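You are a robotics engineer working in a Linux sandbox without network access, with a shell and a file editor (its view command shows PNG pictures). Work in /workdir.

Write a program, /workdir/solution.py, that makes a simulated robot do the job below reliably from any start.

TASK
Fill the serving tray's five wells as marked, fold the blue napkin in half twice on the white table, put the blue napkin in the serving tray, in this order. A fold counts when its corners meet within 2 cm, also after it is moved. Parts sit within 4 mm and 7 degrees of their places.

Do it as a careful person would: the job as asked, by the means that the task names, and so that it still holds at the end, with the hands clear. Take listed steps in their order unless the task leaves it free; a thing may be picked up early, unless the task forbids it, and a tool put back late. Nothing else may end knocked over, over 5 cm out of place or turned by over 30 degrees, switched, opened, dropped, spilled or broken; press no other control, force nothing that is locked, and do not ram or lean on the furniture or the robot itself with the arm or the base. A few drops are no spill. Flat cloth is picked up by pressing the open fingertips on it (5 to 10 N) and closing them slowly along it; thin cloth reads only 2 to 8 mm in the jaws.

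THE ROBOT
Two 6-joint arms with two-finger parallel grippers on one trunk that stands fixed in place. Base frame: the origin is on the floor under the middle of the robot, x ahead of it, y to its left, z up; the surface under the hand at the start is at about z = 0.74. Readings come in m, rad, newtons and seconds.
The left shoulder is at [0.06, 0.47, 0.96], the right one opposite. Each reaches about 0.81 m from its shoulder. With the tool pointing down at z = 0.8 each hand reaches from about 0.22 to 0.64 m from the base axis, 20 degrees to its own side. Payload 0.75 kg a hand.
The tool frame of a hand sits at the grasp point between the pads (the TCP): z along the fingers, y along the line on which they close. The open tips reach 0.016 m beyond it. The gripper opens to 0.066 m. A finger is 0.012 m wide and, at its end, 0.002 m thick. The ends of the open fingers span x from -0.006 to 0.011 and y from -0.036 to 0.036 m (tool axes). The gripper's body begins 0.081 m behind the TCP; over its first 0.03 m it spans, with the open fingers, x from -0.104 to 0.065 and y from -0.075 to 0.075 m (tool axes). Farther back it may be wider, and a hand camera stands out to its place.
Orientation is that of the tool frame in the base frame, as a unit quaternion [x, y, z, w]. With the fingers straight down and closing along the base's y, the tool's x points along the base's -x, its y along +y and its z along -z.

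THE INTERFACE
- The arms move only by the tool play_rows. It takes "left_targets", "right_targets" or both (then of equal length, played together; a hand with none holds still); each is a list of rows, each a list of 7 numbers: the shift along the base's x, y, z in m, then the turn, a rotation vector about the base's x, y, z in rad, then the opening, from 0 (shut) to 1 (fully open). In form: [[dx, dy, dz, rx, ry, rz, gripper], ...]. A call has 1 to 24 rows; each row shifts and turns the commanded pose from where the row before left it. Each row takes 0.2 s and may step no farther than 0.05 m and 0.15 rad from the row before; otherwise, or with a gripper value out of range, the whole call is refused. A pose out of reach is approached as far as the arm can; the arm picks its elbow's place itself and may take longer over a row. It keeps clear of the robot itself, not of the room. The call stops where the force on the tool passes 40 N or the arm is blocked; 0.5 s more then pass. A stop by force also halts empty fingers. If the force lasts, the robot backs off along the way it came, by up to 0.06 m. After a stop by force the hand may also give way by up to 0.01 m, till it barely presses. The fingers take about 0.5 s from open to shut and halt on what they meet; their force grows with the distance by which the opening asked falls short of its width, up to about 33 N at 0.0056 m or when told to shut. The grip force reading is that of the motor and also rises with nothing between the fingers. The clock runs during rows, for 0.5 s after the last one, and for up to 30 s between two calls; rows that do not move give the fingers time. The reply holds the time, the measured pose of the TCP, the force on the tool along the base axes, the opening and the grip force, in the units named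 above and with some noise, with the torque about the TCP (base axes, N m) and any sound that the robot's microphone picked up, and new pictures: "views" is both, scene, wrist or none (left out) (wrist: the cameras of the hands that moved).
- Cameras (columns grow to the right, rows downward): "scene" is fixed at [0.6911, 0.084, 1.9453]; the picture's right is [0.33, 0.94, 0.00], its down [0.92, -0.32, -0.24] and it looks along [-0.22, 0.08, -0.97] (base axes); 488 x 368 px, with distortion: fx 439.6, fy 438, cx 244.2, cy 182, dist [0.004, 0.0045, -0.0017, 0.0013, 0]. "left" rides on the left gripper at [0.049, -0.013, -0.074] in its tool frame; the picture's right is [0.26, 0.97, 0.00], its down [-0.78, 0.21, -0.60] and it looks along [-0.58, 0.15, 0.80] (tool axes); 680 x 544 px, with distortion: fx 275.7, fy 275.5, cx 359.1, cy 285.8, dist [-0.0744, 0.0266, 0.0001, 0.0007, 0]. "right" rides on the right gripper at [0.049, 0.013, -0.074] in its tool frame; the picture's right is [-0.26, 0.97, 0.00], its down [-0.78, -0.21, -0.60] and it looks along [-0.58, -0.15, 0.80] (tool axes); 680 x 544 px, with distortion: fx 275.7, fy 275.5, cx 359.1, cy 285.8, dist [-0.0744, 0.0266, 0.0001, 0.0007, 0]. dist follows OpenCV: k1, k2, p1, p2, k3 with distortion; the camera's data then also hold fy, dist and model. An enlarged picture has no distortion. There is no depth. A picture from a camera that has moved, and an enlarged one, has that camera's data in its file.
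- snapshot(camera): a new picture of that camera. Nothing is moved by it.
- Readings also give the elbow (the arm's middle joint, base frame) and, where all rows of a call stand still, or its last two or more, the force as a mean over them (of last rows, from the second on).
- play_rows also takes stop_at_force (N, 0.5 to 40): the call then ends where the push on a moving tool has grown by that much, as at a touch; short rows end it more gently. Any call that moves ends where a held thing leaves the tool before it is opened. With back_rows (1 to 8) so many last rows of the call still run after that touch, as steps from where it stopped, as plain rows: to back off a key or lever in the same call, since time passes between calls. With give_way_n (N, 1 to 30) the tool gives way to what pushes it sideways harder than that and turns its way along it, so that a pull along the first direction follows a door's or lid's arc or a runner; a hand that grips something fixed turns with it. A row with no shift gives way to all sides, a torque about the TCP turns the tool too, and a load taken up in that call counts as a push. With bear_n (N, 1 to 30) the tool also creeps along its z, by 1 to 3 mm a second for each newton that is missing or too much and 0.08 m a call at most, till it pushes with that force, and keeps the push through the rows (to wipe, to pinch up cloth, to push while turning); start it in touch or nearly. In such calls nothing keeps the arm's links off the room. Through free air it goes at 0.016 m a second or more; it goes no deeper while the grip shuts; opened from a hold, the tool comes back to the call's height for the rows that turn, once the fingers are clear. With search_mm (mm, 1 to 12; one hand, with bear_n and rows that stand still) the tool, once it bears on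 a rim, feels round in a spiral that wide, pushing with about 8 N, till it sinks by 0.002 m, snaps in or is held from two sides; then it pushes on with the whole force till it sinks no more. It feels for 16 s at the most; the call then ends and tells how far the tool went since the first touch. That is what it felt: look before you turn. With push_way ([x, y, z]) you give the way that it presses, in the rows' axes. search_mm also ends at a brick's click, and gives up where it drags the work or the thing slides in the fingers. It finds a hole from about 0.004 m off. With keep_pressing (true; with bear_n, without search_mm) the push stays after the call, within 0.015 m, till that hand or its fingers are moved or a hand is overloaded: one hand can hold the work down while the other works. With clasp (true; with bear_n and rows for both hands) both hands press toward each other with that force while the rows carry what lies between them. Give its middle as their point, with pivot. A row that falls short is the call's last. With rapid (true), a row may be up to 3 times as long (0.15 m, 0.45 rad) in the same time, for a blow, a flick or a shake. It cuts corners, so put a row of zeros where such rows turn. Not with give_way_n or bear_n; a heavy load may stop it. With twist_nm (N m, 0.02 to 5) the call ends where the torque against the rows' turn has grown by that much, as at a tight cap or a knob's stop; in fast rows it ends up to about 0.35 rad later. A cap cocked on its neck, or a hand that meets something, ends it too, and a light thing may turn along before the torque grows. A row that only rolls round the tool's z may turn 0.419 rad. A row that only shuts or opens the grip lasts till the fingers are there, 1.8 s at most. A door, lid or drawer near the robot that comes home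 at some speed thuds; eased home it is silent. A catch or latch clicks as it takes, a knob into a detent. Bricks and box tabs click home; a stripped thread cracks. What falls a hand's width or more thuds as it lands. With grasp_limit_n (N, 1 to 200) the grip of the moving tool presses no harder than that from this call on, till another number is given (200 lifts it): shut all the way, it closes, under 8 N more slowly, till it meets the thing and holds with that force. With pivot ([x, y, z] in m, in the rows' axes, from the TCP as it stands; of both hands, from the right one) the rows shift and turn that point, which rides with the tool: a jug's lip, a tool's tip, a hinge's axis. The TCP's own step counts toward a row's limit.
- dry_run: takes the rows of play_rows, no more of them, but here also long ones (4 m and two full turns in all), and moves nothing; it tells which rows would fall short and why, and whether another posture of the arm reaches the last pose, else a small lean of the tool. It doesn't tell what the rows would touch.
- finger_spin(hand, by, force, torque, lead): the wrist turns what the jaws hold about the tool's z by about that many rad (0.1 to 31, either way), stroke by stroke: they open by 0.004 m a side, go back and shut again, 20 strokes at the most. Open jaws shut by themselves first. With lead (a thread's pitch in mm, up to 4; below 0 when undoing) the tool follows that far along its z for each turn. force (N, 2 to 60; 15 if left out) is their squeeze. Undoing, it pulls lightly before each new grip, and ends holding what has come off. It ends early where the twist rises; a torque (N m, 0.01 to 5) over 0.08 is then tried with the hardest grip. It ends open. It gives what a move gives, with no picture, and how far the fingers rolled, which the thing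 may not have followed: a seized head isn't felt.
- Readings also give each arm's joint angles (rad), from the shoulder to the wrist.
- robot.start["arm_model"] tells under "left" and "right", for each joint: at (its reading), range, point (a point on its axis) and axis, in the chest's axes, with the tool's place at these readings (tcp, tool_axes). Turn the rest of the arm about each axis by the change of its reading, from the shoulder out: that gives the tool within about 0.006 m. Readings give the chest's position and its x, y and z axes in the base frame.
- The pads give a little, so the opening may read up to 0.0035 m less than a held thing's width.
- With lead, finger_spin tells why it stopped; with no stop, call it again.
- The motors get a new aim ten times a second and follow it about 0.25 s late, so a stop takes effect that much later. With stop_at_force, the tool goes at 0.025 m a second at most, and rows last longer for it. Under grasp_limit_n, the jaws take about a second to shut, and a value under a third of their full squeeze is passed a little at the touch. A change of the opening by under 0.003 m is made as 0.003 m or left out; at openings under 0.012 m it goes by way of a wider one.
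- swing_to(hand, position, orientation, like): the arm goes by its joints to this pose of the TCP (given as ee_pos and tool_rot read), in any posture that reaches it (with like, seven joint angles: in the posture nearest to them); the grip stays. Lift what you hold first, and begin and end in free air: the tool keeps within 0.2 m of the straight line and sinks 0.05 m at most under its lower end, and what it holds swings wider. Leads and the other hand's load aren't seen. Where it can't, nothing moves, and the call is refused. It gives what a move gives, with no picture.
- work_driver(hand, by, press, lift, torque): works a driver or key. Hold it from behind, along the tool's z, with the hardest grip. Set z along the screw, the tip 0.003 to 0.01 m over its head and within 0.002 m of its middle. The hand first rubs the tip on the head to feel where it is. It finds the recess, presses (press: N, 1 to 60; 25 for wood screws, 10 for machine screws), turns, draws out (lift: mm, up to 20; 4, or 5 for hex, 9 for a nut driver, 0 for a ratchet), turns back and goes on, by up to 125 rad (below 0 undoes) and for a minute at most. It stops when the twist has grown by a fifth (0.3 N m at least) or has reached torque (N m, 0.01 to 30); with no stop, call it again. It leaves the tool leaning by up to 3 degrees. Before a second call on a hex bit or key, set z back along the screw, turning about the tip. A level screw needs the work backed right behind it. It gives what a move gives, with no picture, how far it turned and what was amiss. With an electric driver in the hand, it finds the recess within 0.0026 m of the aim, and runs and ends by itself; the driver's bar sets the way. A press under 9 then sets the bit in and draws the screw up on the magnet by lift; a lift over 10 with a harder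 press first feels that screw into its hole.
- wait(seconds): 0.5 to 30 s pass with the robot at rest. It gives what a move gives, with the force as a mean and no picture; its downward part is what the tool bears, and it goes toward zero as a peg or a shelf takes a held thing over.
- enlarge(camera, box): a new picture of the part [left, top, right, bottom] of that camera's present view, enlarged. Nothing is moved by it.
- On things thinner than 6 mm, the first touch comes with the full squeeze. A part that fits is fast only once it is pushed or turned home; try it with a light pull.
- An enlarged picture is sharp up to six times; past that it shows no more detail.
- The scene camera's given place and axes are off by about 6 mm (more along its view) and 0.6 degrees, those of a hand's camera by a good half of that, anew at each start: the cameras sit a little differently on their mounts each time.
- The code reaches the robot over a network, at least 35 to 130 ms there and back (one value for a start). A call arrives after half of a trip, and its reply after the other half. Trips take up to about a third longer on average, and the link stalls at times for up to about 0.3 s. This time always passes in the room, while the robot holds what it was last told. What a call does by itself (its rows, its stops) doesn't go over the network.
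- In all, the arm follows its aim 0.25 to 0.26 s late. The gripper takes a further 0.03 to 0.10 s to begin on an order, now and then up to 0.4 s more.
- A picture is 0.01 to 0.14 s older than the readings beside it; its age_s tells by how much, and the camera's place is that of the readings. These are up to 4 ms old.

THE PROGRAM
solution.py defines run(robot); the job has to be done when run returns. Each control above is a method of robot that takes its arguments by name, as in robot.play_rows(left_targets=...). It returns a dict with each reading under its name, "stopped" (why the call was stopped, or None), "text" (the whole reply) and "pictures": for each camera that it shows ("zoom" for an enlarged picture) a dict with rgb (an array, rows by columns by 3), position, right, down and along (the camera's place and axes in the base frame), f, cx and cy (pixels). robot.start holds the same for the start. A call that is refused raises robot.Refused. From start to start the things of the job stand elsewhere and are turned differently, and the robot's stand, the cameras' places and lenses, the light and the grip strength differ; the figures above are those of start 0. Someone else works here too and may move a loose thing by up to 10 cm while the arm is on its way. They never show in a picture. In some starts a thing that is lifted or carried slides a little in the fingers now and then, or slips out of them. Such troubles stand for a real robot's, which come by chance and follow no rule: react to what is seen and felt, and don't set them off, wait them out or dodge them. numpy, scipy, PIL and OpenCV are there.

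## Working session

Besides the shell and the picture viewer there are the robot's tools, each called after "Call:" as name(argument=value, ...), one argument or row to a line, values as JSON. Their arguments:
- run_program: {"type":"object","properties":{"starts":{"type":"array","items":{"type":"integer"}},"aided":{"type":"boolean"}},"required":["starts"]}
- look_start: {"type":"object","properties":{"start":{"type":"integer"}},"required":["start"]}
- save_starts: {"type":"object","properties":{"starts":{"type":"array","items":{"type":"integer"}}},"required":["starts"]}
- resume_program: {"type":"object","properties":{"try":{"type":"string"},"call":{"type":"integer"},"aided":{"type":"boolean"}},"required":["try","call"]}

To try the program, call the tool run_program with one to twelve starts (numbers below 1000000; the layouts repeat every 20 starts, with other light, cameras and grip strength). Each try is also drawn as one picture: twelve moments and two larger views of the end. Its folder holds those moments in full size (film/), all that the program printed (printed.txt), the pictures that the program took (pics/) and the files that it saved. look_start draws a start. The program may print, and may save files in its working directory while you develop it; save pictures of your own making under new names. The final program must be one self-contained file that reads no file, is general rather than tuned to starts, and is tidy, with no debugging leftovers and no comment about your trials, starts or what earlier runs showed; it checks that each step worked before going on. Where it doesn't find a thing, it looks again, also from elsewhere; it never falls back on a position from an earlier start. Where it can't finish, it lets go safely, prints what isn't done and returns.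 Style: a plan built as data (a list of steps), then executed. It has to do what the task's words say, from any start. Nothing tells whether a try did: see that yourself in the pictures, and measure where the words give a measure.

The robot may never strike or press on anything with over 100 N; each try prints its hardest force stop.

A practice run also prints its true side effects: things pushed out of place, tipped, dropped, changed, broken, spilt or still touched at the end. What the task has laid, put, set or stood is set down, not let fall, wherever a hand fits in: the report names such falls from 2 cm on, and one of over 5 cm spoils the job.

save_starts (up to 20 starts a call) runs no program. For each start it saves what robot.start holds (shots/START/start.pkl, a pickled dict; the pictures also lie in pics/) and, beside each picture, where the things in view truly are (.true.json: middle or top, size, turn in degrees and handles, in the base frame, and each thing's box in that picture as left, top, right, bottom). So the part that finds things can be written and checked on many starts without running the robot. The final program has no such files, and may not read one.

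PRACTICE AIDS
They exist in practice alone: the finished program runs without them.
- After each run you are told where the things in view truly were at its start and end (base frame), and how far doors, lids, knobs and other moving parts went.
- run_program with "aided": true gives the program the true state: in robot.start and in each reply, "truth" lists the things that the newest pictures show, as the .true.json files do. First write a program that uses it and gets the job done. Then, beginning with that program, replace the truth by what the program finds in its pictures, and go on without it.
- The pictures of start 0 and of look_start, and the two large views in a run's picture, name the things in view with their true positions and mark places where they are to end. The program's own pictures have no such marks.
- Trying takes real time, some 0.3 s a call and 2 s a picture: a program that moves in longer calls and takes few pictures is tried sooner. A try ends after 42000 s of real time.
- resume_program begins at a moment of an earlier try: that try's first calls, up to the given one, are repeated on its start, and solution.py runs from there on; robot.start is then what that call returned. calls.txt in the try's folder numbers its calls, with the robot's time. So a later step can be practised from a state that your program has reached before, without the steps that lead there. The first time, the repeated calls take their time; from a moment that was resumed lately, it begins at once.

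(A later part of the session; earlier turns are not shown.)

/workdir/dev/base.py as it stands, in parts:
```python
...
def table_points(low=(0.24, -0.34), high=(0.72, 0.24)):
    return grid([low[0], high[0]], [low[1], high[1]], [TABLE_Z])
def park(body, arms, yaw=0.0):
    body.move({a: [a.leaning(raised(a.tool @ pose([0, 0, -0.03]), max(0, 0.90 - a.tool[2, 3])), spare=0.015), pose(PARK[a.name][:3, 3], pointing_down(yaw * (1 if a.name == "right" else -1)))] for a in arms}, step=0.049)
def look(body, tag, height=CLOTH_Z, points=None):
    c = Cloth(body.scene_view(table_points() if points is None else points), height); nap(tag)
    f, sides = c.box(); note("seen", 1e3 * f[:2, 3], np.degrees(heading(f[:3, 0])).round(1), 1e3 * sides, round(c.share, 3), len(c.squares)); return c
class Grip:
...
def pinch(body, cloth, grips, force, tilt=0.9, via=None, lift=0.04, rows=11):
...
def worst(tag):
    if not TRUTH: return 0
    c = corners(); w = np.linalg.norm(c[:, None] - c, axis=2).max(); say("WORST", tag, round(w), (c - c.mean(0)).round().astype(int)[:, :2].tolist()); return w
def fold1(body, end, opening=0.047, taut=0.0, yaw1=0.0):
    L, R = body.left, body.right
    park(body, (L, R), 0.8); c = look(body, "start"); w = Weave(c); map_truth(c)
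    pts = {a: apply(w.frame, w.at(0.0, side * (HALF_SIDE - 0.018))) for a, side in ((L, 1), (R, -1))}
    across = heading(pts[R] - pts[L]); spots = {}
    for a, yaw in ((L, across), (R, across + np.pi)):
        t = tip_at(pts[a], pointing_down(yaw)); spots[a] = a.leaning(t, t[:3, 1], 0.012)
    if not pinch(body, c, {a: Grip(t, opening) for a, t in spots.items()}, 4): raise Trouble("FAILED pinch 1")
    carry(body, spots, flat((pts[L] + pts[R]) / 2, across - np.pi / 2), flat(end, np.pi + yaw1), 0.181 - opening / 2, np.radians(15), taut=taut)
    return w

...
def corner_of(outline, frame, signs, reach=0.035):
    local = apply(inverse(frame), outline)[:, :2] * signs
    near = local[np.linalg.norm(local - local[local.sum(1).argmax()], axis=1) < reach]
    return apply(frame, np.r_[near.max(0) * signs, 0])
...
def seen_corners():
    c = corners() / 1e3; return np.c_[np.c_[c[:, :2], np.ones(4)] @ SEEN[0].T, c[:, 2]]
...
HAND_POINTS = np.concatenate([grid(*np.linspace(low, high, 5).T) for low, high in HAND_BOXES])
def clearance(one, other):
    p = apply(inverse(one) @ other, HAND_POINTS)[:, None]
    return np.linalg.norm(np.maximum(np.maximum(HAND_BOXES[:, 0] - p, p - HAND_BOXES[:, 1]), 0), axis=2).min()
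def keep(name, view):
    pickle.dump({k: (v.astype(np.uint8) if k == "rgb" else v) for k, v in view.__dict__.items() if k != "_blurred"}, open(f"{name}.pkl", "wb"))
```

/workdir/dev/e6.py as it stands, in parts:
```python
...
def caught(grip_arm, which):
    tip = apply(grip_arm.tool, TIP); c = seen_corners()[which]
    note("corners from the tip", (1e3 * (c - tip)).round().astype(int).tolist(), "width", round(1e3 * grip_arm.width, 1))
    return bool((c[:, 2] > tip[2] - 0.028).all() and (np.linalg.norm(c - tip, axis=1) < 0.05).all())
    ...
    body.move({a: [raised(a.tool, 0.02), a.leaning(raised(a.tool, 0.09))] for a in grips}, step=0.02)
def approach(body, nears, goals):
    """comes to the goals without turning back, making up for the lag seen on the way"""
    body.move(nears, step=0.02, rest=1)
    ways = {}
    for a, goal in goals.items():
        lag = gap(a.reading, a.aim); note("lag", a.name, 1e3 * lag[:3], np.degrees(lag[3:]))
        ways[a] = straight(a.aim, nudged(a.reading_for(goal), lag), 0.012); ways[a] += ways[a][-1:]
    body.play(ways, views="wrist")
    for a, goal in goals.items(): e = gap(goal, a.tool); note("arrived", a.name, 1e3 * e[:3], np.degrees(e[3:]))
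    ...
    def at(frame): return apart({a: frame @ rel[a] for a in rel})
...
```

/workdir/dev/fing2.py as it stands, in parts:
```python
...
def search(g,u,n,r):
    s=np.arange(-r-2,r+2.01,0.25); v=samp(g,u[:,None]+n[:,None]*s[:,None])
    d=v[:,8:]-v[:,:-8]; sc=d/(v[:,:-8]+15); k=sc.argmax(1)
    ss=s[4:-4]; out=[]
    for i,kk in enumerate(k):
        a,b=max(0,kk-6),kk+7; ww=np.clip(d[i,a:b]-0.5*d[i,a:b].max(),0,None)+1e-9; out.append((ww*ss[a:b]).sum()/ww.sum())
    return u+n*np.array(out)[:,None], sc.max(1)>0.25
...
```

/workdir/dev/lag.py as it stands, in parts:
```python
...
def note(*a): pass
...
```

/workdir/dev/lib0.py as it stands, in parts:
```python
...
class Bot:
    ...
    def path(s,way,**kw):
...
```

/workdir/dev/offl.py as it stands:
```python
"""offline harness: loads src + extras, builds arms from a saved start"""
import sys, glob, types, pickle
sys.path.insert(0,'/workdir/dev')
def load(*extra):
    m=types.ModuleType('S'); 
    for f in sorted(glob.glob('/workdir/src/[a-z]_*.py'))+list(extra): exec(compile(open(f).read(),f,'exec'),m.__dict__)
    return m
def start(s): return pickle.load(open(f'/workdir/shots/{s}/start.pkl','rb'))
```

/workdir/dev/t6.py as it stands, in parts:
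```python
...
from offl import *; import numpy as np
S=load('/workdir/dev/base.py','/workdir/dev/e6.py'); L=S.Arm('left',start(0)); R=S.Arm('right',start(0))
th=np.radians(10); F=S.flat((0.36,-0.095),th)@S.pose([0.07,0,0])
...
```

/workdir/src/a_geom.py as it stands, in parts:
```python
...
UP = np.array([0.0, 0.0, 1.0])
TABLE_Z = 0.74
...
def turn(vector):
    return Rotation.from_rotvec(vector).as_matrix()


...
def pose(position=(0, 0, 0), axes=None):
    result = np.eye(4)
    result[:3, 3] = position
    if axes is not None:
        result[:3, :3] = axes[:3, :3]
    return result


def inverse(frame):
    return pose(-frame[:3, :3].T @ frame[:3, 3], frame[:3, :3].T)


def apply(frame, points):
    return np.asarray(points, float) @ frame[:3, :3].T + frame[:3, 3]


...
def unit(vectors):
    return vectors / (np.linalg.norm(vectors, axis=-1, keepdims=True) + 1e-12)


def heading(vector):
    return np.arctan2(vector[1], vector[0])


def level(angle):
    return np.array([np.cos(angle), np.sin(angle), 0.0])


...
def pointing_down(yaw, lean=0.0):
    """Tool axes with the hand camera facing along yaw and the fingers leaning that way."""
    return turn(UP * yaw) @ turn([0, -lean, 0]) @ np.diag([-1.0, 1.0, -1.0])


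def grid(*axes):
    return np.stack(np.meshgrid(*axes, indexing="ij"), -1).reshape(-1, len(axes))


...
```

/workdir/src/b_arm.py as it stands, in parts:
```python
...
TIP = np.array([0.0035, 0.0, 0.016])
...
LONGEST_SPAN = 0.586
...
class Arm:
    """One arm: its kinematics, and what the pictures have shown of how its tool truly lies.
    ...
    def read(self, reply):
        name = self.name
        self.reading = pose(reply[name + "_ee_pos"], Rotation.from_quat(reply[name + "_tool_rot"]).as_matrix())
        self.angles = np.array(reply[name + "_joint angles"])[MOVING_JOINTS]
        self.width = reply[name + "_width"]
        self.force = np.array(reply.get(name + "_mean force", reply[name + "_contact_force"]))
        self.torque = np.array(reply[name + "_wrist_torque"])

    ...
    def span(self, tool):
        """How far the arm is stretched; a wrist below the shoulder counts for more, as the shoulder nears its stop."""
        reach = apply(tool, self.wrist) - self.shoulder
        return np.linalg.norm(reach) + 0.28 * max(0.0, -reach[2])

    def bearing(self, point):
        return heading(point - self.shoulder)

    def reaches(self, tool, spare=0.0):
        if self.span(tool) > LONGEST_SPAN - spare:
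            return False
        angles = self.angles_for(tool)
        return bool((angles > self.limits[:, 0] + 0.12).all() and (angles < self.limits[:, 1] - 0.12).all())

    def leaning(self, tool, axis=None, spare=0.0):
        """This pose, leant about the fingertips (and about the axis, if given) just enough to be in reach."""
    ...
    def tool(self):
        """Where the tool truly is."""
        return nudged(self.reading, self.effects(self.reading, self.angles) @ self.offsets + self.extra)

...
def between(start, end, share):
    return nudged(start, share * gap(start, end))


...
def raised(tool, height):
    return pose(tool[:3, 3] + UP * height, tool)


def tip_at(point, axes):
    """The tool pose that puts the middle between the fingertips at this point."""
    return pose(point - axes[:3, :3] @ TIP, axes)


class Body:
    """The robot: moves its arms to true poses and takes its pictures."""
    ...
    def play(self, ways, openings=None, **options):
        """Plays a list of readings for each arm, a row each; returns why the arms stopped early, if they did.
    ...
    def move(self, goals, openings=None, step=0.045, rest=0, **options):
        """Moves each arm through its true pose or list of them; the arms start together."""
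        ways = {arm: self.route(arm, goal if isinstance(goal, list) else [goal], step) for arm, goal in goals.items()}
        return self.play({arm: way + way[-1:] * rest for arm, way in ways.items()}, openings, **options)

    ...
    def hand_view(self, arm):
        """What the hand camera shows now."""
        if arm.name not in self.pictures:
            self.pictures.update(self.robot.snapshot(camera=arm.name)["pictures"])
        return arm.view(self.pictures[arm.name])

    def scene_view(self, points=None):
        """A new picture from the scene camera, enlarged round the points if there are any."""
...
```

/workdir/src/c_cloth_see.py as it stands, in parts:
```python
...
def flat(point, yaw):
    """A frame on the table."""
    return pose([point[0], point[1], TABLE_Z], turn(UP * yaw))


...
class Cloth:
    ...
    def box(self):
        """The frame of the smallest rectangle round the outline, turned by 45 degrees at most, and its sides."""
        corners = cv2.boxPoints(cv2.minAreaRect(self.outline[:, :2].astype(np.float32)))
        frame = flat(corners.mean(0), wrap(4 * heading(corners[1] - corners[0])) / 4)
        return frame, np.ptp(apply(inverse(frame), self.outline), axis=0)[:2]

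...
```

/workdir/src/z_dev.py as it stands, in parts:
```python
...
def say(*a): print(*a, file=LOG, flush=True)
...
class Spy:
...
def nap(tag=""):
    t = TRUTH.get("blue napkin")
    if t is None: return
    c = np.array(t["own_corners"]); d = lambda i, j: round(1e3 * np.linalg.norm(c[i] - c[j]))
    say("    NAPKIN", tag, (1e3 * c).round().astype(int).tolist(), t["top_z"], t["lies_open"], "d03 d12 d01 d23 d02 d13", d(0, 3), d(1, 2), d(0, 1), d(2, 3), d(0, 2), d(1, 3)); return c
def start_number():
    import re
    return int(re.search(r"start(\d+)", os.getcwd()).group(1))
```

View /workdir/dev/t.png

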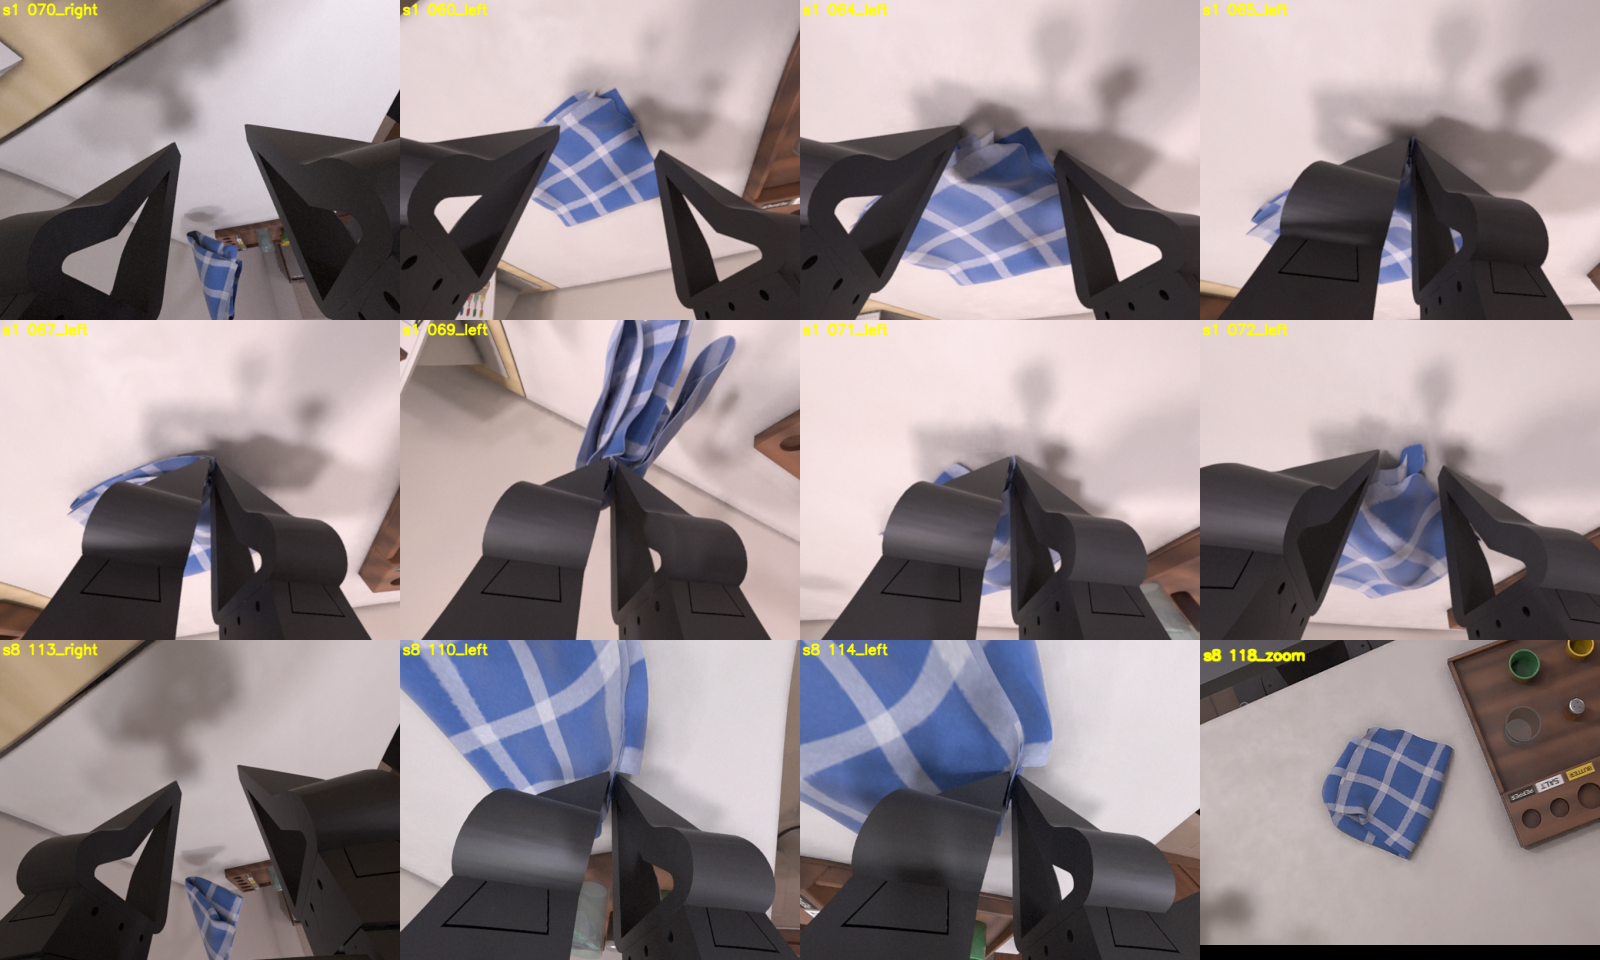

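```bash
cd /workdir && cat dev/t6.py | head -30; cat dev/build.sh; python3 - <<'E'
import re
b=open('dev/base.py').read()
b=b.replace('''def fold1(body, end, opening=0.047, taut=0.0, yaw1=0.0):''','''def fold1(body, end, opening=0.047, taut=0.0, yaw1=0.0, away=False, extra=0.03):''')
b=b.replace('''flat((pts[L] + pts[R]) / 2, across - np.pi / 2), flat(end, np.pi + yaw1), 0.181 - opening / 2, np.radians(15), taut=taut)''','''flat((pts[L] + pts[R]) / 2, across - np.pi / 2 + np.pi * away), flat(end, np.pi + yaw1 + np.pi * away), 0.181 - opening / 2, np.radians(15), taut=taut, extra=extra)''')
e=open('dev/e6.py').read()
part=lambda name: re.search(r'def %s\(.*?(?=\ndef |\Z)'%name,e,re.S).group(0)+'\n'
b+=part('caught')+part('approach')
open('dev/base.py','w').write(b)
E
cat > dev/e7.py <<'E'
def edge_grip(arm, inner, inward, opening, layers, facing, sweep=0.0, lean=0.0):
    """one finger on the cloth at inner, the other on the table, closing along inward"""
    middle = inner - inward * opening / 2
    yaw = heading(inward) + np.pi / 2; yaw += np.pi * (np.cos(yaw - facing) < 0)
    t = tip_at(middle + UP * 0.0005 * layers, pointing_down(yaw, lean)); t = arm.leaning(t, t[:3, 1], 0.008)
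    g = Grip(t, opening, inward, sweep, np.minimum(np.array([1.5, 3.0]) * layers, 10), hover=0.012 + 0.002 * layers)
    g.exit, g.yaw, g.spread = inner, yaw, -inward
    return g
def tip_grip(arm, corner, outward, depth, layers, facing):
    """both fingers on the table, either side of the corner"""
    inner = corner - depth * outward; yaw = heading(outward); yaw += np.pi * (np.cos(yaw - facing) < 0)
    t = tip_at(inner, pointing_down(yaw)); t = arm.leaning(t, t[:3, 1], 0.008)
    g = Grip(t, 0.0655, hover=0.012 + 0.002 * layers); g.exit, g.yaw, g.spread = inner, yaw, np.zeros(3)
    return g
def posed(tip, yaw, lean=(0, 0)):
    return tip_at(tip, turn(np.cross(np.r_[lean[0], lean[1], 0], UP)) @ pointing_down(yaw))
def arrange(wishes, guess=None, weights=None, least=0.052):
    """wishes: {arm: (tip, yaw, lean)}"""
    arms = list(wishes); want = np.concatenate([wishes[a][2] for a in arms]); w = np.repeat([(weights or {}).get(a, 1.0) for a in arms], 2)
    def tools(x): return {a: posed(wishes[a][0], wishes[a][1], x[2 * i:2 * i + 2]) for i, a in enumerate(arms)}
    def misfit(x):
        t = tools(x); out = list(w * (x - want))
        for a in arms:
            p = apply(t[a], HAND_POINTS)
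            out += [100 * max(0, a.span(t[a]) - LONGEST_SPAN + 0.014), 100 * np.maximum(np.minimum(0.2 - p[:, 0], 0.855 - p[:, 2]), 0).max(), 100 * max(0, 0.758 - p[:, 2].min())]
        if len(arms) == 2: out.append(100 * max(0, least - clearance(*t.values())))
        return out
    x = least_squares(misfit, np.concatenate([0.6 * level(a.bearing(wishes[a][0]))[:2] for a in arms]) if guess is None else guess, diff_step=None, max_nfev=20, ftol=1e-3, xtol=1e-3).x
    return tools(x), x
def flip_plan(L, R, grips, frame, shift, v):
    """waypoints of both hands; shift is how far the free end is drawn along"""
    along, across = frame[:3, 1], frame[:3, 0]
    local = {a: apply(inverse(frame), g.exit) for a, g in grips.items()}
    turns = {R: np.radians(v["psi"]), L: np.radians(v["lpsi"])}
    leans = {R: np.radians(v["lean"]) * level(np.radians(v["toward"]))[:2], L: np.zeros(2)}
    ends = {R: v["h"], L: 0.028}
    def wishes(y, h, share, off=np.zeros(3)):
        """y: 1 at the pinch, -1 at the far end, about the fold line; h: height or None at the end"""
        return {a: (apply(frame, [p[0], y * p[1] + (shift if share > 0 else 0), max(h, ends[a] * share)]) + off, grips[a].yaw + turns[a] * np.clip(share, 0, 1), leans[a] * np.clip(share, 0, 1)) for a, p in local.items()}
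    return wishes
def open_and_leave(body, arm, width, way, rise=0.0):
    body.play({arm: [arm.aim @ pose([0.001 * (i % 2), 0, 0]) for i in (1, 2, 3)]}, {arm: [min(width, 0.014), (width + 0.014) / 2 if width > 0.014 else width, width]}, views="wrist"); nap("opened")
    t = pose(arm.tool[:3, 3] + way + UP * rise, arm.tool)
    if np.linalg.norm(way) > 0: body.move({arm: arm.leaning(t, spare=0.01)}, step=0.012, views="wrist"); nap("swept")
    body.move({arm: [arm.leaning(raised(t, 0.03), spare=0.01), arm.leaning(raised(t, 0.09), spare=0.01)]}, step=0.02)
BASE = dict(kind=1, inset=0.05, psi=-90, lean=30, toward=45, h=0.016, width=0.025, sweep=0.055, lkind=1, lpsi=90, lsweep=0.04, drag=True, last=3)
VARIANTS = {0: dict(lean=0, h=0.012), 1: dict(lkind=5, lpsi=0, last=1), 2: dict(lean=0, h=0.028, width=0.06, sweep=0, lpsi=0), 3: dict(inset=0.04, lkind=5, lpsi=60),
            4: dict(psi=-45, lean=35, toward=90, h=0.018, lpsi=-60, last=1), 5: dict(psi=90, lean=0, h=0.018, width=0.045, sweep=0.03, lkind=5, lpsi=0, lsweep=0),
            18: dict(kind=3, psi=90, lean=20, h=0.02, width=0.05, sweep=0, lkind=3, lpsi=-90, lsweep=0), 7: dict(kind=3, psi=-90, h=0.02, width=0.03, lkind=3, lpsi=0, last=1),
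            8: dict(kind=3, psi=0, lean=25, h=0.02, width=0.05, sweep=0.04, lkind=5, lpsi=-60), 9: dict(lean=45, toward=60, h=0.028, lkind=5, lpsi=90),
            10: dict(inset=0.04, psi=0, lean=25, h=0.02, lsweep=0, last=1), 11: dict(width=0.011, lkind=5, lpsi=30)}
def grips2(L, R, outline, frame, v):
    along, across = frame[:3, 1], frame[:3, 0]
    near, far = corner_of(outline, frame, np.array([-1, 1])), corner_of(outline, frame, np.array([1, 1]))
    out = unit(along - across); lout = unit(along + across)
    r = edge_grip(R, near - v["inset"] * out, -out, v["inset"] + 0.008, 2, np.radians(45)) if v["kind"] == 1 else tip_grip(R, near, out, 0.03, 2, np.radians(-45 if v["psi"] >= 0 else 135))
    if v["lkind"] == 1: l = edge_grip(L, far - 0.044 * lout, -lout, 0.054, 2, np.radians(-45))
    if v["lkind"] == 5: l = edge_grip(L, far - 0.036 * across - 0.024 * along, -across, 0.048, 2, np.radians(-90), sweep=0.6)
    if v["lkind"] == 3: l = tip_grip(L, far, lout, 0.032, 3, np.radians(45))
    return {L: l, R: r}
def flip_ways(L, R, grips, frame, v, goal_y=-0.085):
    shift = goal_y - (frame[1, 3] - 0.183); wishes = flip_plan(L, R, grips, frame, shift, v); half = apply(inverse(frame), grips[R].exit)[1]
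    reach = (0.255 - 0.183) / half
    up = [wishes(1, 0.04, 0), wishes(1 + 0.5 * (shift / half + reach - 1), 0.095, 0), wishes(reach, 0.14, 1e-6)]
    over = [wishes(reach / 2, 0.142, 0.1), wishes(0, 0.13, 0.3), wishes(-0.3, 0.10, 0.6), wishes(-0.55, 0.072, 0.85)]
    return wishes, up, over
def trial(robot):
    s = start_number(); body = Body(Spy(robot)); L, R = body.left, body.right; v = {**BASE, **VARIANTS[s]}
    say("VARIANT", VARIANTS[s])
    fold1(body, (0.455, -0.098), away=True, extra=0.025)
    park(body, (L, R), 0.8); c = look(body, "fold1", TABLE_Z + 0.0035, table_points((0.24, -0.32), (0.54, 0.16))); frame = c.box()[0]
    grips = grips2(L, R, c.outline, frame, v); before = seen_corners()
    note("exit", 1e3 * grips[R].exit, "truth", (1e3 * before[[0, 3], :2]).ravel())
    pinch(body, c, {R: grips[R]}, 6, lift=0.02); nap("lifted")
    say("PINCH2 right", v["kind"], round(1e3 * R.width, 1))
    if R.width < 0.0012: return
    g = grips[L]; wish = {L: (apply(g.at(0), TIP), g.yaw, np.zeros(2)), R: (grips[R].exit + UP * 0.02, grips[R].yaw, np.zeros(2))}
    aside = arrange(wish, weights={L: 30}, least=0.056)[0]; note("aside", 1e3 * clearance(g.at(0), aside[R]), 1e3 * clearance(raised(g.at(0), 0.08), aside[R]))
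    wish[L] = (wish[L][0] + UP * 0.08, *wish[L][1:]); other = arrange(wish, weights={L: 30}, least=0.056)[0]
    body.move({R: max((aside[R], other[R]), key=lambda t: min(clearance(raised(g.at(0), h), t) for h in (0, 0.04, 0.08)))})
    for attempt in range(2):
        if pinch(body, c, {L: g}, 6, via={L: [pose([0.46, 0.25, 0.94], g.tool)]} if attempt == 0 else None, lift=0.025): break
    say("PINCH2 left", v["lkind"], round(1e3 * L.width, 1)); nap("lifted")
    wishes, up, over = flip_ways(L, R, grips, frame, v); guess = [None]
    def tools(w):
        t, guess[0] = arrange(w, guess[0], {R: 2.0}); return t
    def go(ws, step, **k):
        ts = [tools(w) for w in ws]; body.move({a: [t[a] for t in ts] for a in grips}, step=step, **k)
    go(up, 0.022, rest=1, views="both"); nap("drawn"); say("CAUGHT2", caught(R, [0, 3]))
    go(over, 0.022, rest=1, views="both"); nap("over")
    for a in grips: keep("over_" + a.name, body.hand_view(a))
    keep("over_scene", body.scene_view(table_points((0.24, -0.16), (0.54, 0.16))))
    free = seen_corners()[[1, 2]].mean(0); mirror = frame[:3, :3] @ np.diag([1, -1, 0]) @ frame[:3, :3].T
    goal = free + mirror @ (grips[R].exit - before[[0, 3]].mean(0)); off = (goal - wishes(-1, 0, 1)[R][0]) * [1, 1, 0]; note("off", 1e3 * off)
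    approach(body, tools(wishes(-0.82, 0.04, 1, off)), tools(wishes(-1, 0, 1, off))); nap("laid")
    for a in grips: keep("laid_" + a.name, body.hand_view(a)); a.aim = a.reading
    open_and_leave(body, L, 0.03, v["lsweep"] * unit(frame[:3, 0] - 1.5 * frame[:3, 1]))
    body.move({L: pose([0.42, 0.2, 0.94], pointing_down(-0.5))}, views="both"); nap("helper gone")
    open_and_leave(body, R, v["width"], -v["sweep"] * level(np.radians(v["toward"])))
    last = v["last"]
    for attempt in range(3):
        park(body, (L, R) if attempt == 0 else (L,), 0.0); c = look(body, "fold2", TABLE_Z + 0.005, table_points((0.24, -0.16), (0.54, 0.16)))
        if worst("fold2") > 40: return
        frame = c.box()[0]; corner = corner_of(c.outline, frame, np.array([-1, -1])); out = -unit(frame[:3, 0] + frame[:3, 1])
        note("corner", 1e3 * corner, "truth", (1e3 * seen_corners()[:, :2]).ravel())
        g = tip_grip(L, corner, out, 0.029, 4, np.radians(45)) if last == 3 else edge_grip(L, corner - 0.057 * out, -out, 0.065, 4, np.radians(-45), sweep=0.5)
        pinch(body, c, {L: g}, 9, lift=0.06); nap("lifted")
        good = caught(L, [0, 1, 2, 3]); say("PINCH4", last, good)
        if good: break
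        body.move({L: posed(g.exit + UP * 0.01, g.yaw)}, step=0.02); open_and_leave(body, L, 0.045, g.spread * 0.025); last = 4 - last
    else: return
    def back(d, h, lean=0.0): return L.leaning(posed(g.exit - out * d + UP * h, g.yaw, -lean * out[:2]), spare=0.012)
    body.move({L: [back(0.07, 0.14), back(0.17, 0.24), back(0.23, 0.26)]}, step=0.03, rest=2, views="both"); nap("hanging")
    body.move({L: [back(0.225, 0.225), back(0.11, 0.12), back(0.02, 0.025), back(0, 0.006)]}, step=0.02, rest=1, views="both"); nap("laid"); L.aim = L.reading
    open_and_leave(body, L, 0.045, g.spread * 0.03)
    park(body, (L,)); look(body, "moved", TABLE_Z + 0.006, table_points((0.24, -0.16), (0.54, 0.16))); worst("moved")
E
cat > dev/t7.py <<'E'
import sys,time; sys.path.insert(0,'/workdir/dev')
from offl import *
S=load('/workdir/dev/base.py','/workdir/dev/e7.py'); globals().update({k:v for k,v in S.__dict__.items() if k!='start'})
import offl
st=offl.start(0); L,R=Arm('left',st),Arm('right',st)
frame=flat((0.386,-0.098),0); outline=np.concatenate([apply(frame,grid(np.linspace(-.093,.093,60),[-.185,.185],[0])),apply(frame,grid([-.093,.093],np.linspace(-.185,.185,90),[0]))])
ang=lambda t: round(np.degrees(np.arccos(-t[2,2])))
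for s in VARIANTS:
    v={**BASE,**VARIANTS[s]}; grips=grips2(L,R,outline,frame,v); t0=time.time()
    g=grips[L]; wish={L:(apply(g.at(0),TIP),g.yaw,np.zeros(2)),R:(grips[R].exit+UP*0.02,grips[R].yaw,np.zeros(2))}
    aside=arrange(wish,weights={L:30},least=0.056)[0]; wish[L]=(wish[L][0]+UP*0.08,*wish[L][1:]); other=arrange(wish,weights={L:30},least=0.056)[0]
    cl=lambda t:min(clearance(raised(g.at(0),h),t) for h in (0,0.04,0.08)); a=max((aside[R],other[R]),key=cl)
    wishes,up,over=flip_ways(L,R,grips,frame,v); x=None; ts=[{L:raised(g.at(1),0.025),R:a}]
    for w in up+over+[wishes(-0.82,0.04,1),wishes(-1,0,1)]:
        t,x=arrange(w,x,{R:2.0}); ts.append(t)
    dt=time.time()-t0
    cs=[round(1e3*min(clearance(between(p[L],q[L],k),between(p[R],q[R],k)) for k in (0.25,0.5,0.75,1))) for p,q in zip(ts,ts[1:])]
    print(s,'pinch lean',ang(grips[R].tool),ang(g.tool),'aside',ang(a),round(1e3*cl(a)),'clear',cs,'L',[ang(t[L]) for t in ts[1:]],'R',[ang(t[R]) for t in ts[1:]],'reach',all(b.reaches(t[b]) for t in ts for b in (L,R)),round(dt,1))
print([ (1e3*apply(t[R],TIP)).round() for t in ts])
E
python3 dev/t7.py
```

```text
import sys; sys.path.insert(0,'/workdir/dev')
from offl import *; import numpy as np
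S=load('/workdir/dev/base.py','/workdir/dev/e6.py'); L=S.Arm('left',start(0)); R=S.Arm('right',start(0))
th=np.radians(10); F=S.flat((0.36,-0.095),th)@S.pose([0.07,0,0])
out=S.apply(F,S.grid([-0.09,0.09],[-0.185,0.185],[0])); print(out)
for kind in (1,2,3):
  for rk in (2,4):
    g,origin,far=S.plan2(L,R,out,F,kind,rk,0.6)
    print(kind,rk,'clear',[round(1e3*S.clearance(g[L].at(x),g[R].at(x))) for x in (0,1)],[round(1e3*a.span(g[a].at(0))) for a in (L,R)],[round(np.degrees(np.arccos(-g[a].tool[2,2]))) for a in (L,R)], [round(1e3*S.apply(g[a].at(0),S.HAND_POINTS)[:,0].min()) for a in (L,R)])
    end=S.flat((0.315,0),np.radians(178)); up,down,over=S.zway(origin,end)
    rel={a:S.inverse(origin)@g[a].held for a in g}
    for f in up+down+over+[S.raised(end,0.012)]:
        p=S.apart({a:f@rel[a] for a in rel})
        if rk==4: print('    ',1e3*p[L][:3,3],1e3*p[R][:3,3],'clear',round(1e3*S.clearance(p[L],p[R])),'lean',[round(np.degrees(np.arccos(-p[a][2,2]))) for a in (L,R)],[a.reaches(p[a]) for a in p],[np.degrees(a.angles_for(p[a])[3:]).round() for a in p])
#!/bin/bash
cd /workdir; cat src/[a-y]_*.py src/z_dev.py "$@" > solution.py; python3 -m py_compile solution.py
0 pinch lean 7 0 aside 39 59 clear [52, 50, 51, 51, 51, 48, 50, 47, 50] L [51, 38, 19, 20, 36, 41, 43, 52, 50] R [21, 23, 38, 30, 22, 19, 17, 19, 26] reach True 0.4
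1 pinch lean 7 1 aside 45 59 clear [0, 0, 52, 51, 49, 39, 49, 49, 50] L [0, 23, 27, 30, 40, 31, 37, 38, 51] R [5, 27, 38, 32, 26, 27, 32, 42, 41] reach False 0.3
2 pinch lean 7 0 aside 39 59 clear [52, 50, 51, 51, 42, 45, 49, 48, 48] L [51, 38, 19, 15, 38, 49, 40, 33, 35] R [21, 23, 38, 32, 24, 17, 14, 32, 40] reach True 0.4
3 pinch lean 7 1 aside 38 60 clear [0, 3, 52, 51, 51, 48, 51, 51, 51] L [0, 28, 24, 28, 33, 29, 23, 29, 32] R [6, 24, 37, 30, 25, 29, 31, 36, 40] reach False 0.2
4 pinch lean 7 0 aside 39 59 clear [52, 50, 51, 51, 40, 47, 48, 47, 51] L [51, 38, 19, 16, 40, 41, 39, 38, 42] R [21, 23, 38, 32, 24, 32, 34, 42, 41] reach True 0.2
5 pinch lean 7 1 aside 45 59 clear [0, 0, 52, 51, 49, 48, 50, 49, 47] L [0, 23, 27, 31, 42, 49, 52, 57, 56] R [5, 27, 38, 29, 22, 17, 20, 27, 39] reach True 0.2
18 pinch lean 19 0 aside 32 55 clear [51, 51, 51, 51, 50, 46, 48, 50, 49] L [30, 14, 13, 12, 22, 25, 17, 23, 29] R [9, 20, 35, 26, 20, 23, 24, 31, 32] reach True 0.3
7 pinch lean 21 0 aside 28 45 clear [47, 51, 51, 52, 48, 52, 48, 51, 52] L [26, 12, 11, 12, 22, 19, 19, 20, 26] R [7, 21, 35, 27, 20, 25, 28, 31, 32] reach True 0.2
8 pinch lean 19 1 aside 38 60 clear [0, 9, 34, 51, 50, 48, 48, 51, 51] L [36, 75, 28, 29, 36, 27, 37, 38, 43] R [35, 21, 35, 27, 19, 24, 28, 33, 35] reach False 0.2
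9 pinch lean 7 1 aside 45 59 clear [0, 0, 52, 51, 50, 45, 51, 50, 51] L [0, 23, 27, 30, 35, 29, 29, 31, 39] R [5, 27, 38, 31, 27, 36, 44, 50, 48] reach False 0.2
10 pinch lean 7 0 aside 41 59 clear [51, 51, 52, 52, 42, 50, 50, 51, 51] L [33, 25, 18, 20, 13, 16, 13, 19, 24] R [15, 22, 37, 28, 23, 26, 30, 33, 35] reach True 0.2
11 pinch lean 7 1 aside 45 59 clear [0, 0, 52, 51, 50, 50, 51, 50, 51] L [0, 23, 27, 29, 38, 33, 38, 39, 45] R [5, 27, 38, 32, 26, 31, 33, 39, 41] reach False 0.2
[array([328.,  52., 760.]), array([328.,  52., 780.]), array([328., 111., 835.]), array([328., 170., 880.]), array([328., 134., 882.]), array([328.,  98., 870.]), array([328.,  53., 840.]), array([328.,  16., 812.]), array([328., -25., 780.]), array([328., -52., 756.])]
```

```bash
cd /workdir && cat > dev/t8.py <<'E'
import sys,time; sys.path.insert(0,'/workdir/dev')
from offl import *
S=load('/workdir/dev/base.py','/workdir/dev/e7.py'); globals().update({k:v for k,v in S.__dict__.items() if k!='start'})
import offl
st=offl.start(0); L,R=Arm('left',st),Arm('right',st)
ang=lambda t: round(np.degrees(np.arccos(-t[2,2])))
res=[]
for yr in range(-90,226,45):
  for yl in range(-180,136,45):
    row=[];cost=0
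    for y,h in ((0.055,0.04),(0.165,0.14),(0.09,0.13),(0.0,0.06)):
        t,x=arrange({L:(np.array([0.458,y+0.01,0.74+h-0.01]),np.radians(yl),np.zeros(2)),R:(np.array([0.323,y,0.74+h]),np.radians(yr),np.zeros(2))},least=0.048)
        c=clearance(t[L],t[R]); ok=c>0.044 and L.reaches(t[L]) and R.reaches(t[R])
        row.append((ang(t[L]),ang(t[R]),'' if ok else 'X')); cost+=x@x+(not ok)
    res.append((cost,yr,yl,row))
for r in sorted(res)[:22]: print(round(r[0],2),*r[1:])
E
python3 dev/t8.py
```

```text
0.91 225 45 [(11, 16, ''), (11, 34, ''), (8, 19, ''), (18, 23, '')]
0.95 180 45 [(16, 15, ''), (7, 35, ''), (10, 19, ''), (19, 23, '')]
1.0 135 45 [(14, 14, ''), (10, 36, ''), (13, 18, ''), (22, 23, '')]
1.01 0 45 [(8, 24, ''), (5, 36, ''), (5, 25, ''), (11, 24, '')]
1.02 45 45 [(15, 17, ''), (1, 36, ''), (14, 18, ''), (20, 25, '')]
1.03 225 0 [(11, 18, ''), (16, 35, ''), (12, 18, ''), (20, 24, '')]
1.03 135 -45 [(18, 15, ''), (10, 36, ''), (16, 17, ''), (23, 20, '')]
1.06 180 -45 [(19, 15, ''), (9, 36, ''), (11, 21, ''), (20, 23, '')]
1.08 225 -45 [(15, 15, ''), (9, 35, ''), (16, 17, ''), (25, 24, '')]
1.09 45 -45 [(17, 16, ''), (6, 36, ''), (16, 18, ''), (16, 29, '')]
1.1 90 0 [(12, 21, ''), (9, 37, ''), (10, 23, ''), (20, 25, '')]
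1.1 135 0 [(15, 17, ''), (8, 36, ''), (15, 19, ''), (21, 27, '')]
1.13 -45 45 [(15, 18, ''), (12, 35, ''), (12, 22, ''), (20, 28, '')]
1.15 -45 -45 [(14, 17, ''), (12, 35, ''), (10, 19, ''), (29, 24, '')]
1.16 90 45 [(15, 21, ''), (10, 36, ''), (16, 21, ''), (22, 24, '')]
1.17 -45 0 [(16, 19, ''), (11, 35, ''), (18, 19, ''), (23, 25, '')]
1.28 225 90 [(20, 20, ''), (18, 35, ''), (12, 23, ''), (24, 25, '')]
1.36 0 0 [(1, 22, ''), (11, 36, ''), (18, 24, ''), (22, 34, '')]
1.41 0 -45 [(6, 31, ''), (13, 37, ''), (13, 28, ''), (12, 32, '')]
1.43 45 0 [(15, 17, ''), (3, 36, ''), (28, 35, ''), (16, 24, '')]
1.47 135 -90 [(22, 25, ''), (14, 36, ''), (20, 21, ''), (26, 27, '')]
1.52 45 90 [(24, 28, ''), (10, 37, ''), (21, 28, ''), (12, 28, '')]
```

```bash
cd /workdir && python3 - <<'E'
e=open('dev/e7.py').read()
a=e.index('def flip_plan'); b=e.index('def open_and_leave')
e=e[:a]+'''def flip_plan(L, R, grips, frame, shift, v):
    """waypoints of both hands; shift is how far the free end is drawn along"""
    local = {a: apply(inverse(frame), g.exit) for a, g in grips.items()}
    def wishes(y, h, share, off=np.zeros(3), drawn=1):
        """y: 1 at the pinch, -1 at the far end, about the fold line"""
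        yaws = {R: grips[R].yaw + np.radians(v["psi"]) * share, L: np.radians(v["lyaw"] + v["lpsi"] * share)}
        return {a: (apply(frame, [p[0], y * p[1] + shift * drawn, h - 0.008 * (a is L)]) + off, yaws[a], np.zeros(2)) for a, p in local.items()}
    return wishes
'''+e[b:]
a=e.index('BASE = dict'); b=e.index('def grips2')
e=e[:a]+'''BASE = dict(kind=1, inset=0.046, psi=-90, lean=30, toward=45, h=0.016, width=0.025, sweep=0.055, lkind=1, lyaw=-45, lpsi=90, lsweep=0.04, last=3)
VARIANTS = {0: dict(lean=0, h=0.012), 1: dict(lkind=5, lyaw=45, lpsi=0, last=1), 2: dict(lean=0, h=0.028, width=0.06, sweep=0, lpsi=0), 3: dict(inset=0.038, lkind=5, lpsi=45),
            4: dict(psi=-45, lean=35, toward=90, h=0.018, lpsi=45, last=1), 5: dict(psi=90, lean=0, h=0.018, width=0.045, sweep=0.03, lkind=5, lpsi=0, lsweep=0),
            18: dict(kind=3, psi=90, lean=20, h=0.02, width=0.05, sweep=0, lkind=3, lyaw=45, lpsi=-90, lsweep=0), 7: dict(kind=3, psi=-90, h=0.02, width=0.03, lkind=3, lyaw=45, lpsi=0, last=1),
            8: dict(kind=3, psi=0, lean=25, h=0.02, width=0.05, sweep=0.04, lkind=5, lyaw=45, lpsi=-45), 9: dict(lean=45, toward=60, h=0.028, lkind=5, lpsi=90),
            10: dict(inset=0.038, psi=0, lean=25, h=0.02, lsweep=0, last=1), 11: dict(width=0.011, lkind=3, lyaw=45, lpsi=0)}
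'''+e[b:]
e=e.replace("far - 0.044 * lout, -lout, 0.054, 2","far - 0.038 * lout, -lout, 0.048, 2")
e=e.replace("far - 0.036 * across - 0.024 * along, -across, 0.048, 2, np.radians(-90), sweep=0.6)","far - 0.027 * across - 0.024 * along, -across, 0.040, 2, np.radians(v['lyaw'] * 2), sweep=0.6)")
e=e.replace("tip_grip(L, far, lout, 0.032, 3","tip_grip(L, far, lout, 0.030, 3")
e=e.replace("up = [wishes(1, 0.04, 0), wishes(1 + 0.5 * (shift / half + reach - 1), 0.095, 0), wishes(reach, 0.14, 1e-6)]","up = [wishes(1, 0.045, 0, drawn=0), wishes((1 + reach) / 2, 0.095, 0, drawn=0.5), wishes(reach, 0.14, 0)]")
e=e.replace("wishes(reach / 2, 0.142, 0.1), wishes(0, 0.13, 0.3), wishes(-0.3, 0.10, 0.6), wishes(-0.55, 0.072, 0.85)]","wishes(reach / 2, 0.142, 0.15), wishes(0, 0.13, 0.3), wishes(-0.2, 0.112, 0.55), wishes(-0.4, 0.09, 0.8), wishes(-0.6, 0.068, 1)]")
e=e.replace('''    approach(body, tools(wishes(-0.82, 0.04, 1, off)), tools(wishes(-1, 0, 1, off))); nap("laid")
    for a in grips: keep("laid_" + a.name, body.hand_view(a)); a.aim = a.reading
''','''    go([wishes(-0.78, 0.045, 1, off), wishes(-0.92, 0.03, 1, off)], 0.018, rest=1, views="wrist"); nap("low")
    for a in grips: keep("low_" + a.name, body.hand_view(a))
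    L.aim = L.reading
''')
e=e.replace('''    open_and_leave(body, R, v["width"]''','''    tip, yaw, _ = wishes(-1, v["h"], 1, off)[R]; lean = np.radians(v["lean"]) * level(np.radians(v["toward"]))[:2]
    approach(body, {R: posed(tip + [0.003, 0.008, 0.008], yaw, lean)}, {R: posed(tip, yaw, lean)}); nap("laid"); R.aim = R.reading; keep("laid_right", body.hand_view(R))
    open_and_leave(body, R, v["width"]''')
e=e.replace("least=0.052):","least=0.049):")
e=e.replace('''    x = least_squares(misfit, np.concatenate([0.6 * level(a.bearing(wishes[a][0]))[:2] for a in arms]) if guess is None else guess, diff_step=None, max_nfev=20, ftol=1e-3, xtol=1e-3).x
''','''    guesses = [np.concatenate([0.5 * level(a.bearing(wishes[a][0]))[:2] for a in arms])] + ([] if guess is None else [guess])
    x = min((least_squares(misfit, x0, max_nfev=25, ftol=1e-3, xtol=1e-3) for x0 in guesses), key=lambda r: r.cost).x
''')
open('dev/e7.py','w').write(e)
t=open('dev/t7.py').read()
t=t.replace("[wishes(-0.82,0.04,1),wishes(-1,0,1)]","[wishes(-0.78,0.045,1),wishes(-0.92,0.03,1)]")
open('dev/t7.py','w').write(t)
E
python3 dev/t7.py
```

```text
0 pinch lean 7 0 aside 36 59 clear [48, 48, 48, 48, 48, 41, 43, 46, 45, 47] L [29, 20, 14, 19, 29, 41, 37, 40, 51, 47] R [13, 22, 37, 29, 21, 14, 11, 18, 15, 23] reach True 0.7
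1 pinch lean 7 0 aside 38 60 clear [37, 48, 45, 48, 43, 45, 47, 47, 42, 47] L [25, 15, 9, 11, 33, 39, 29, 40, 52, 47] R [14, 22, 38, 31, 20, 15, 12, 18, 15, 25] reach True 0.6
2 pinch lean 7 0 aside 36 59 clear [48, 48, 48, 48, 48, 30, 46, 47, 45, 43] L [29, 20, 14, 11, 5, 43, 37, 30, 34, 34] R [13, 22, 37, 30, 28, 18, 12, 21, 25, 31] reach True 0.7
3 pinch lean 7 2 aside 44 60 clear [43, 48, 48, 48, 48, 43, 47, 47, 46, 47] L [30, 20, 13, 14, 14, 29, 27, 35, 45, 44] R [11, 21, 37, 28, 24, 16, 13, 16, 17, 23] reach True 0.7
4 pinch lean 7 0 aside 36 59 clear [48, 48, 48, 48, 48, 48, 47, 46, 48, 47] L [29, 20, 14, 14, 25, 36, 41, 42, 42, 38] R [13, 22, 37, 29, 21, 16, 16, 14, 15, 20] reach True 0.7
5 pinch lean 7 2 aside 39 62 clear [47, 48, 48, 48, 47, 44, 48, 38, 46, 39] L [22, 21, 14, 26, 35, 38, 47, 35, 35, 35] R [25, 21, 37, 28, 20, 15, 12, 15, 21, 22] reach True 0.7
18 pinch lean 19 0 aside 30 55 clear [48, 48, 47, 48, 46, 38, 43, 44, 47, 46] L [21, 12, 11, 10, 22, 2, 9, 27, 30, 34] R [8, 20, 35, 26, 18, 21, 21, 13, 17, 20] reach True 0.8
7 pinch lean 21 0 aside 27 47 clear [47, 49, 48, 49, 47, 48, 40, 48, 48, 47] L [21, 10, 8, 13, 22, 23, 32, 27, 27, 31] R [7, 20, 35, 27, 18, 14, 8, 12, 15, 17] reach True 0.7
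8 pinch lean 19 0 aside 32 60 clear [38, 48, 48, 48, 48, 47, 48, 48, 47, 46] L [24, 14, 14, 15, 20, 30, 29, 32, 38, 44] R [9, 20, 35, 26, 19, 12, 13, 15, 17, 18] reach True 0.4
9 pinch lean 7 2 aside 39 62 clear [47, 48, 48, 49, 48, 41, 42, 46, 43, 47] L [22, 21, 14, 18, 29, 41, 37, 40, 52, 47] R [25, 21, 37, 29, 21, 14, 12, 18, 15, 25] reach True 0.4
10 pinch lean 7 0 aside 32 59 clear [48, 49, 48, 47, 47, 48, 44, 48, 47, 47] L [31, 21, 13, 14, 11, 22, 18, 24, 27, 29] R [12, 21, 37, 28, 20, 16, 18, 16, 18, 20] reach True 0.5
11 pinch lean 7 0 aside 40 55 clear [48, 48, 47, 48, 41, 46, 47, 48, 46, 47] L [26, 23, 6, 5, 30, 37, 29, 39, 52, 46] R [23, 23, 37, 31, 20, 15, 11, 16, 15, 26] reach True 0.5
[array([326.,  54., 760.]), array([326.,  54., 785.]), array([326., 112., 835.]), array([326., 170., 880.]), array([326., 134., 882.]), array([326.,  98., 870.]), array([326.,  68., 852.]), array([326.,  37., 830.]), array([326.,   7., 808.]), array([326., -21., 785.]), array([326., -42., 770.])]
```

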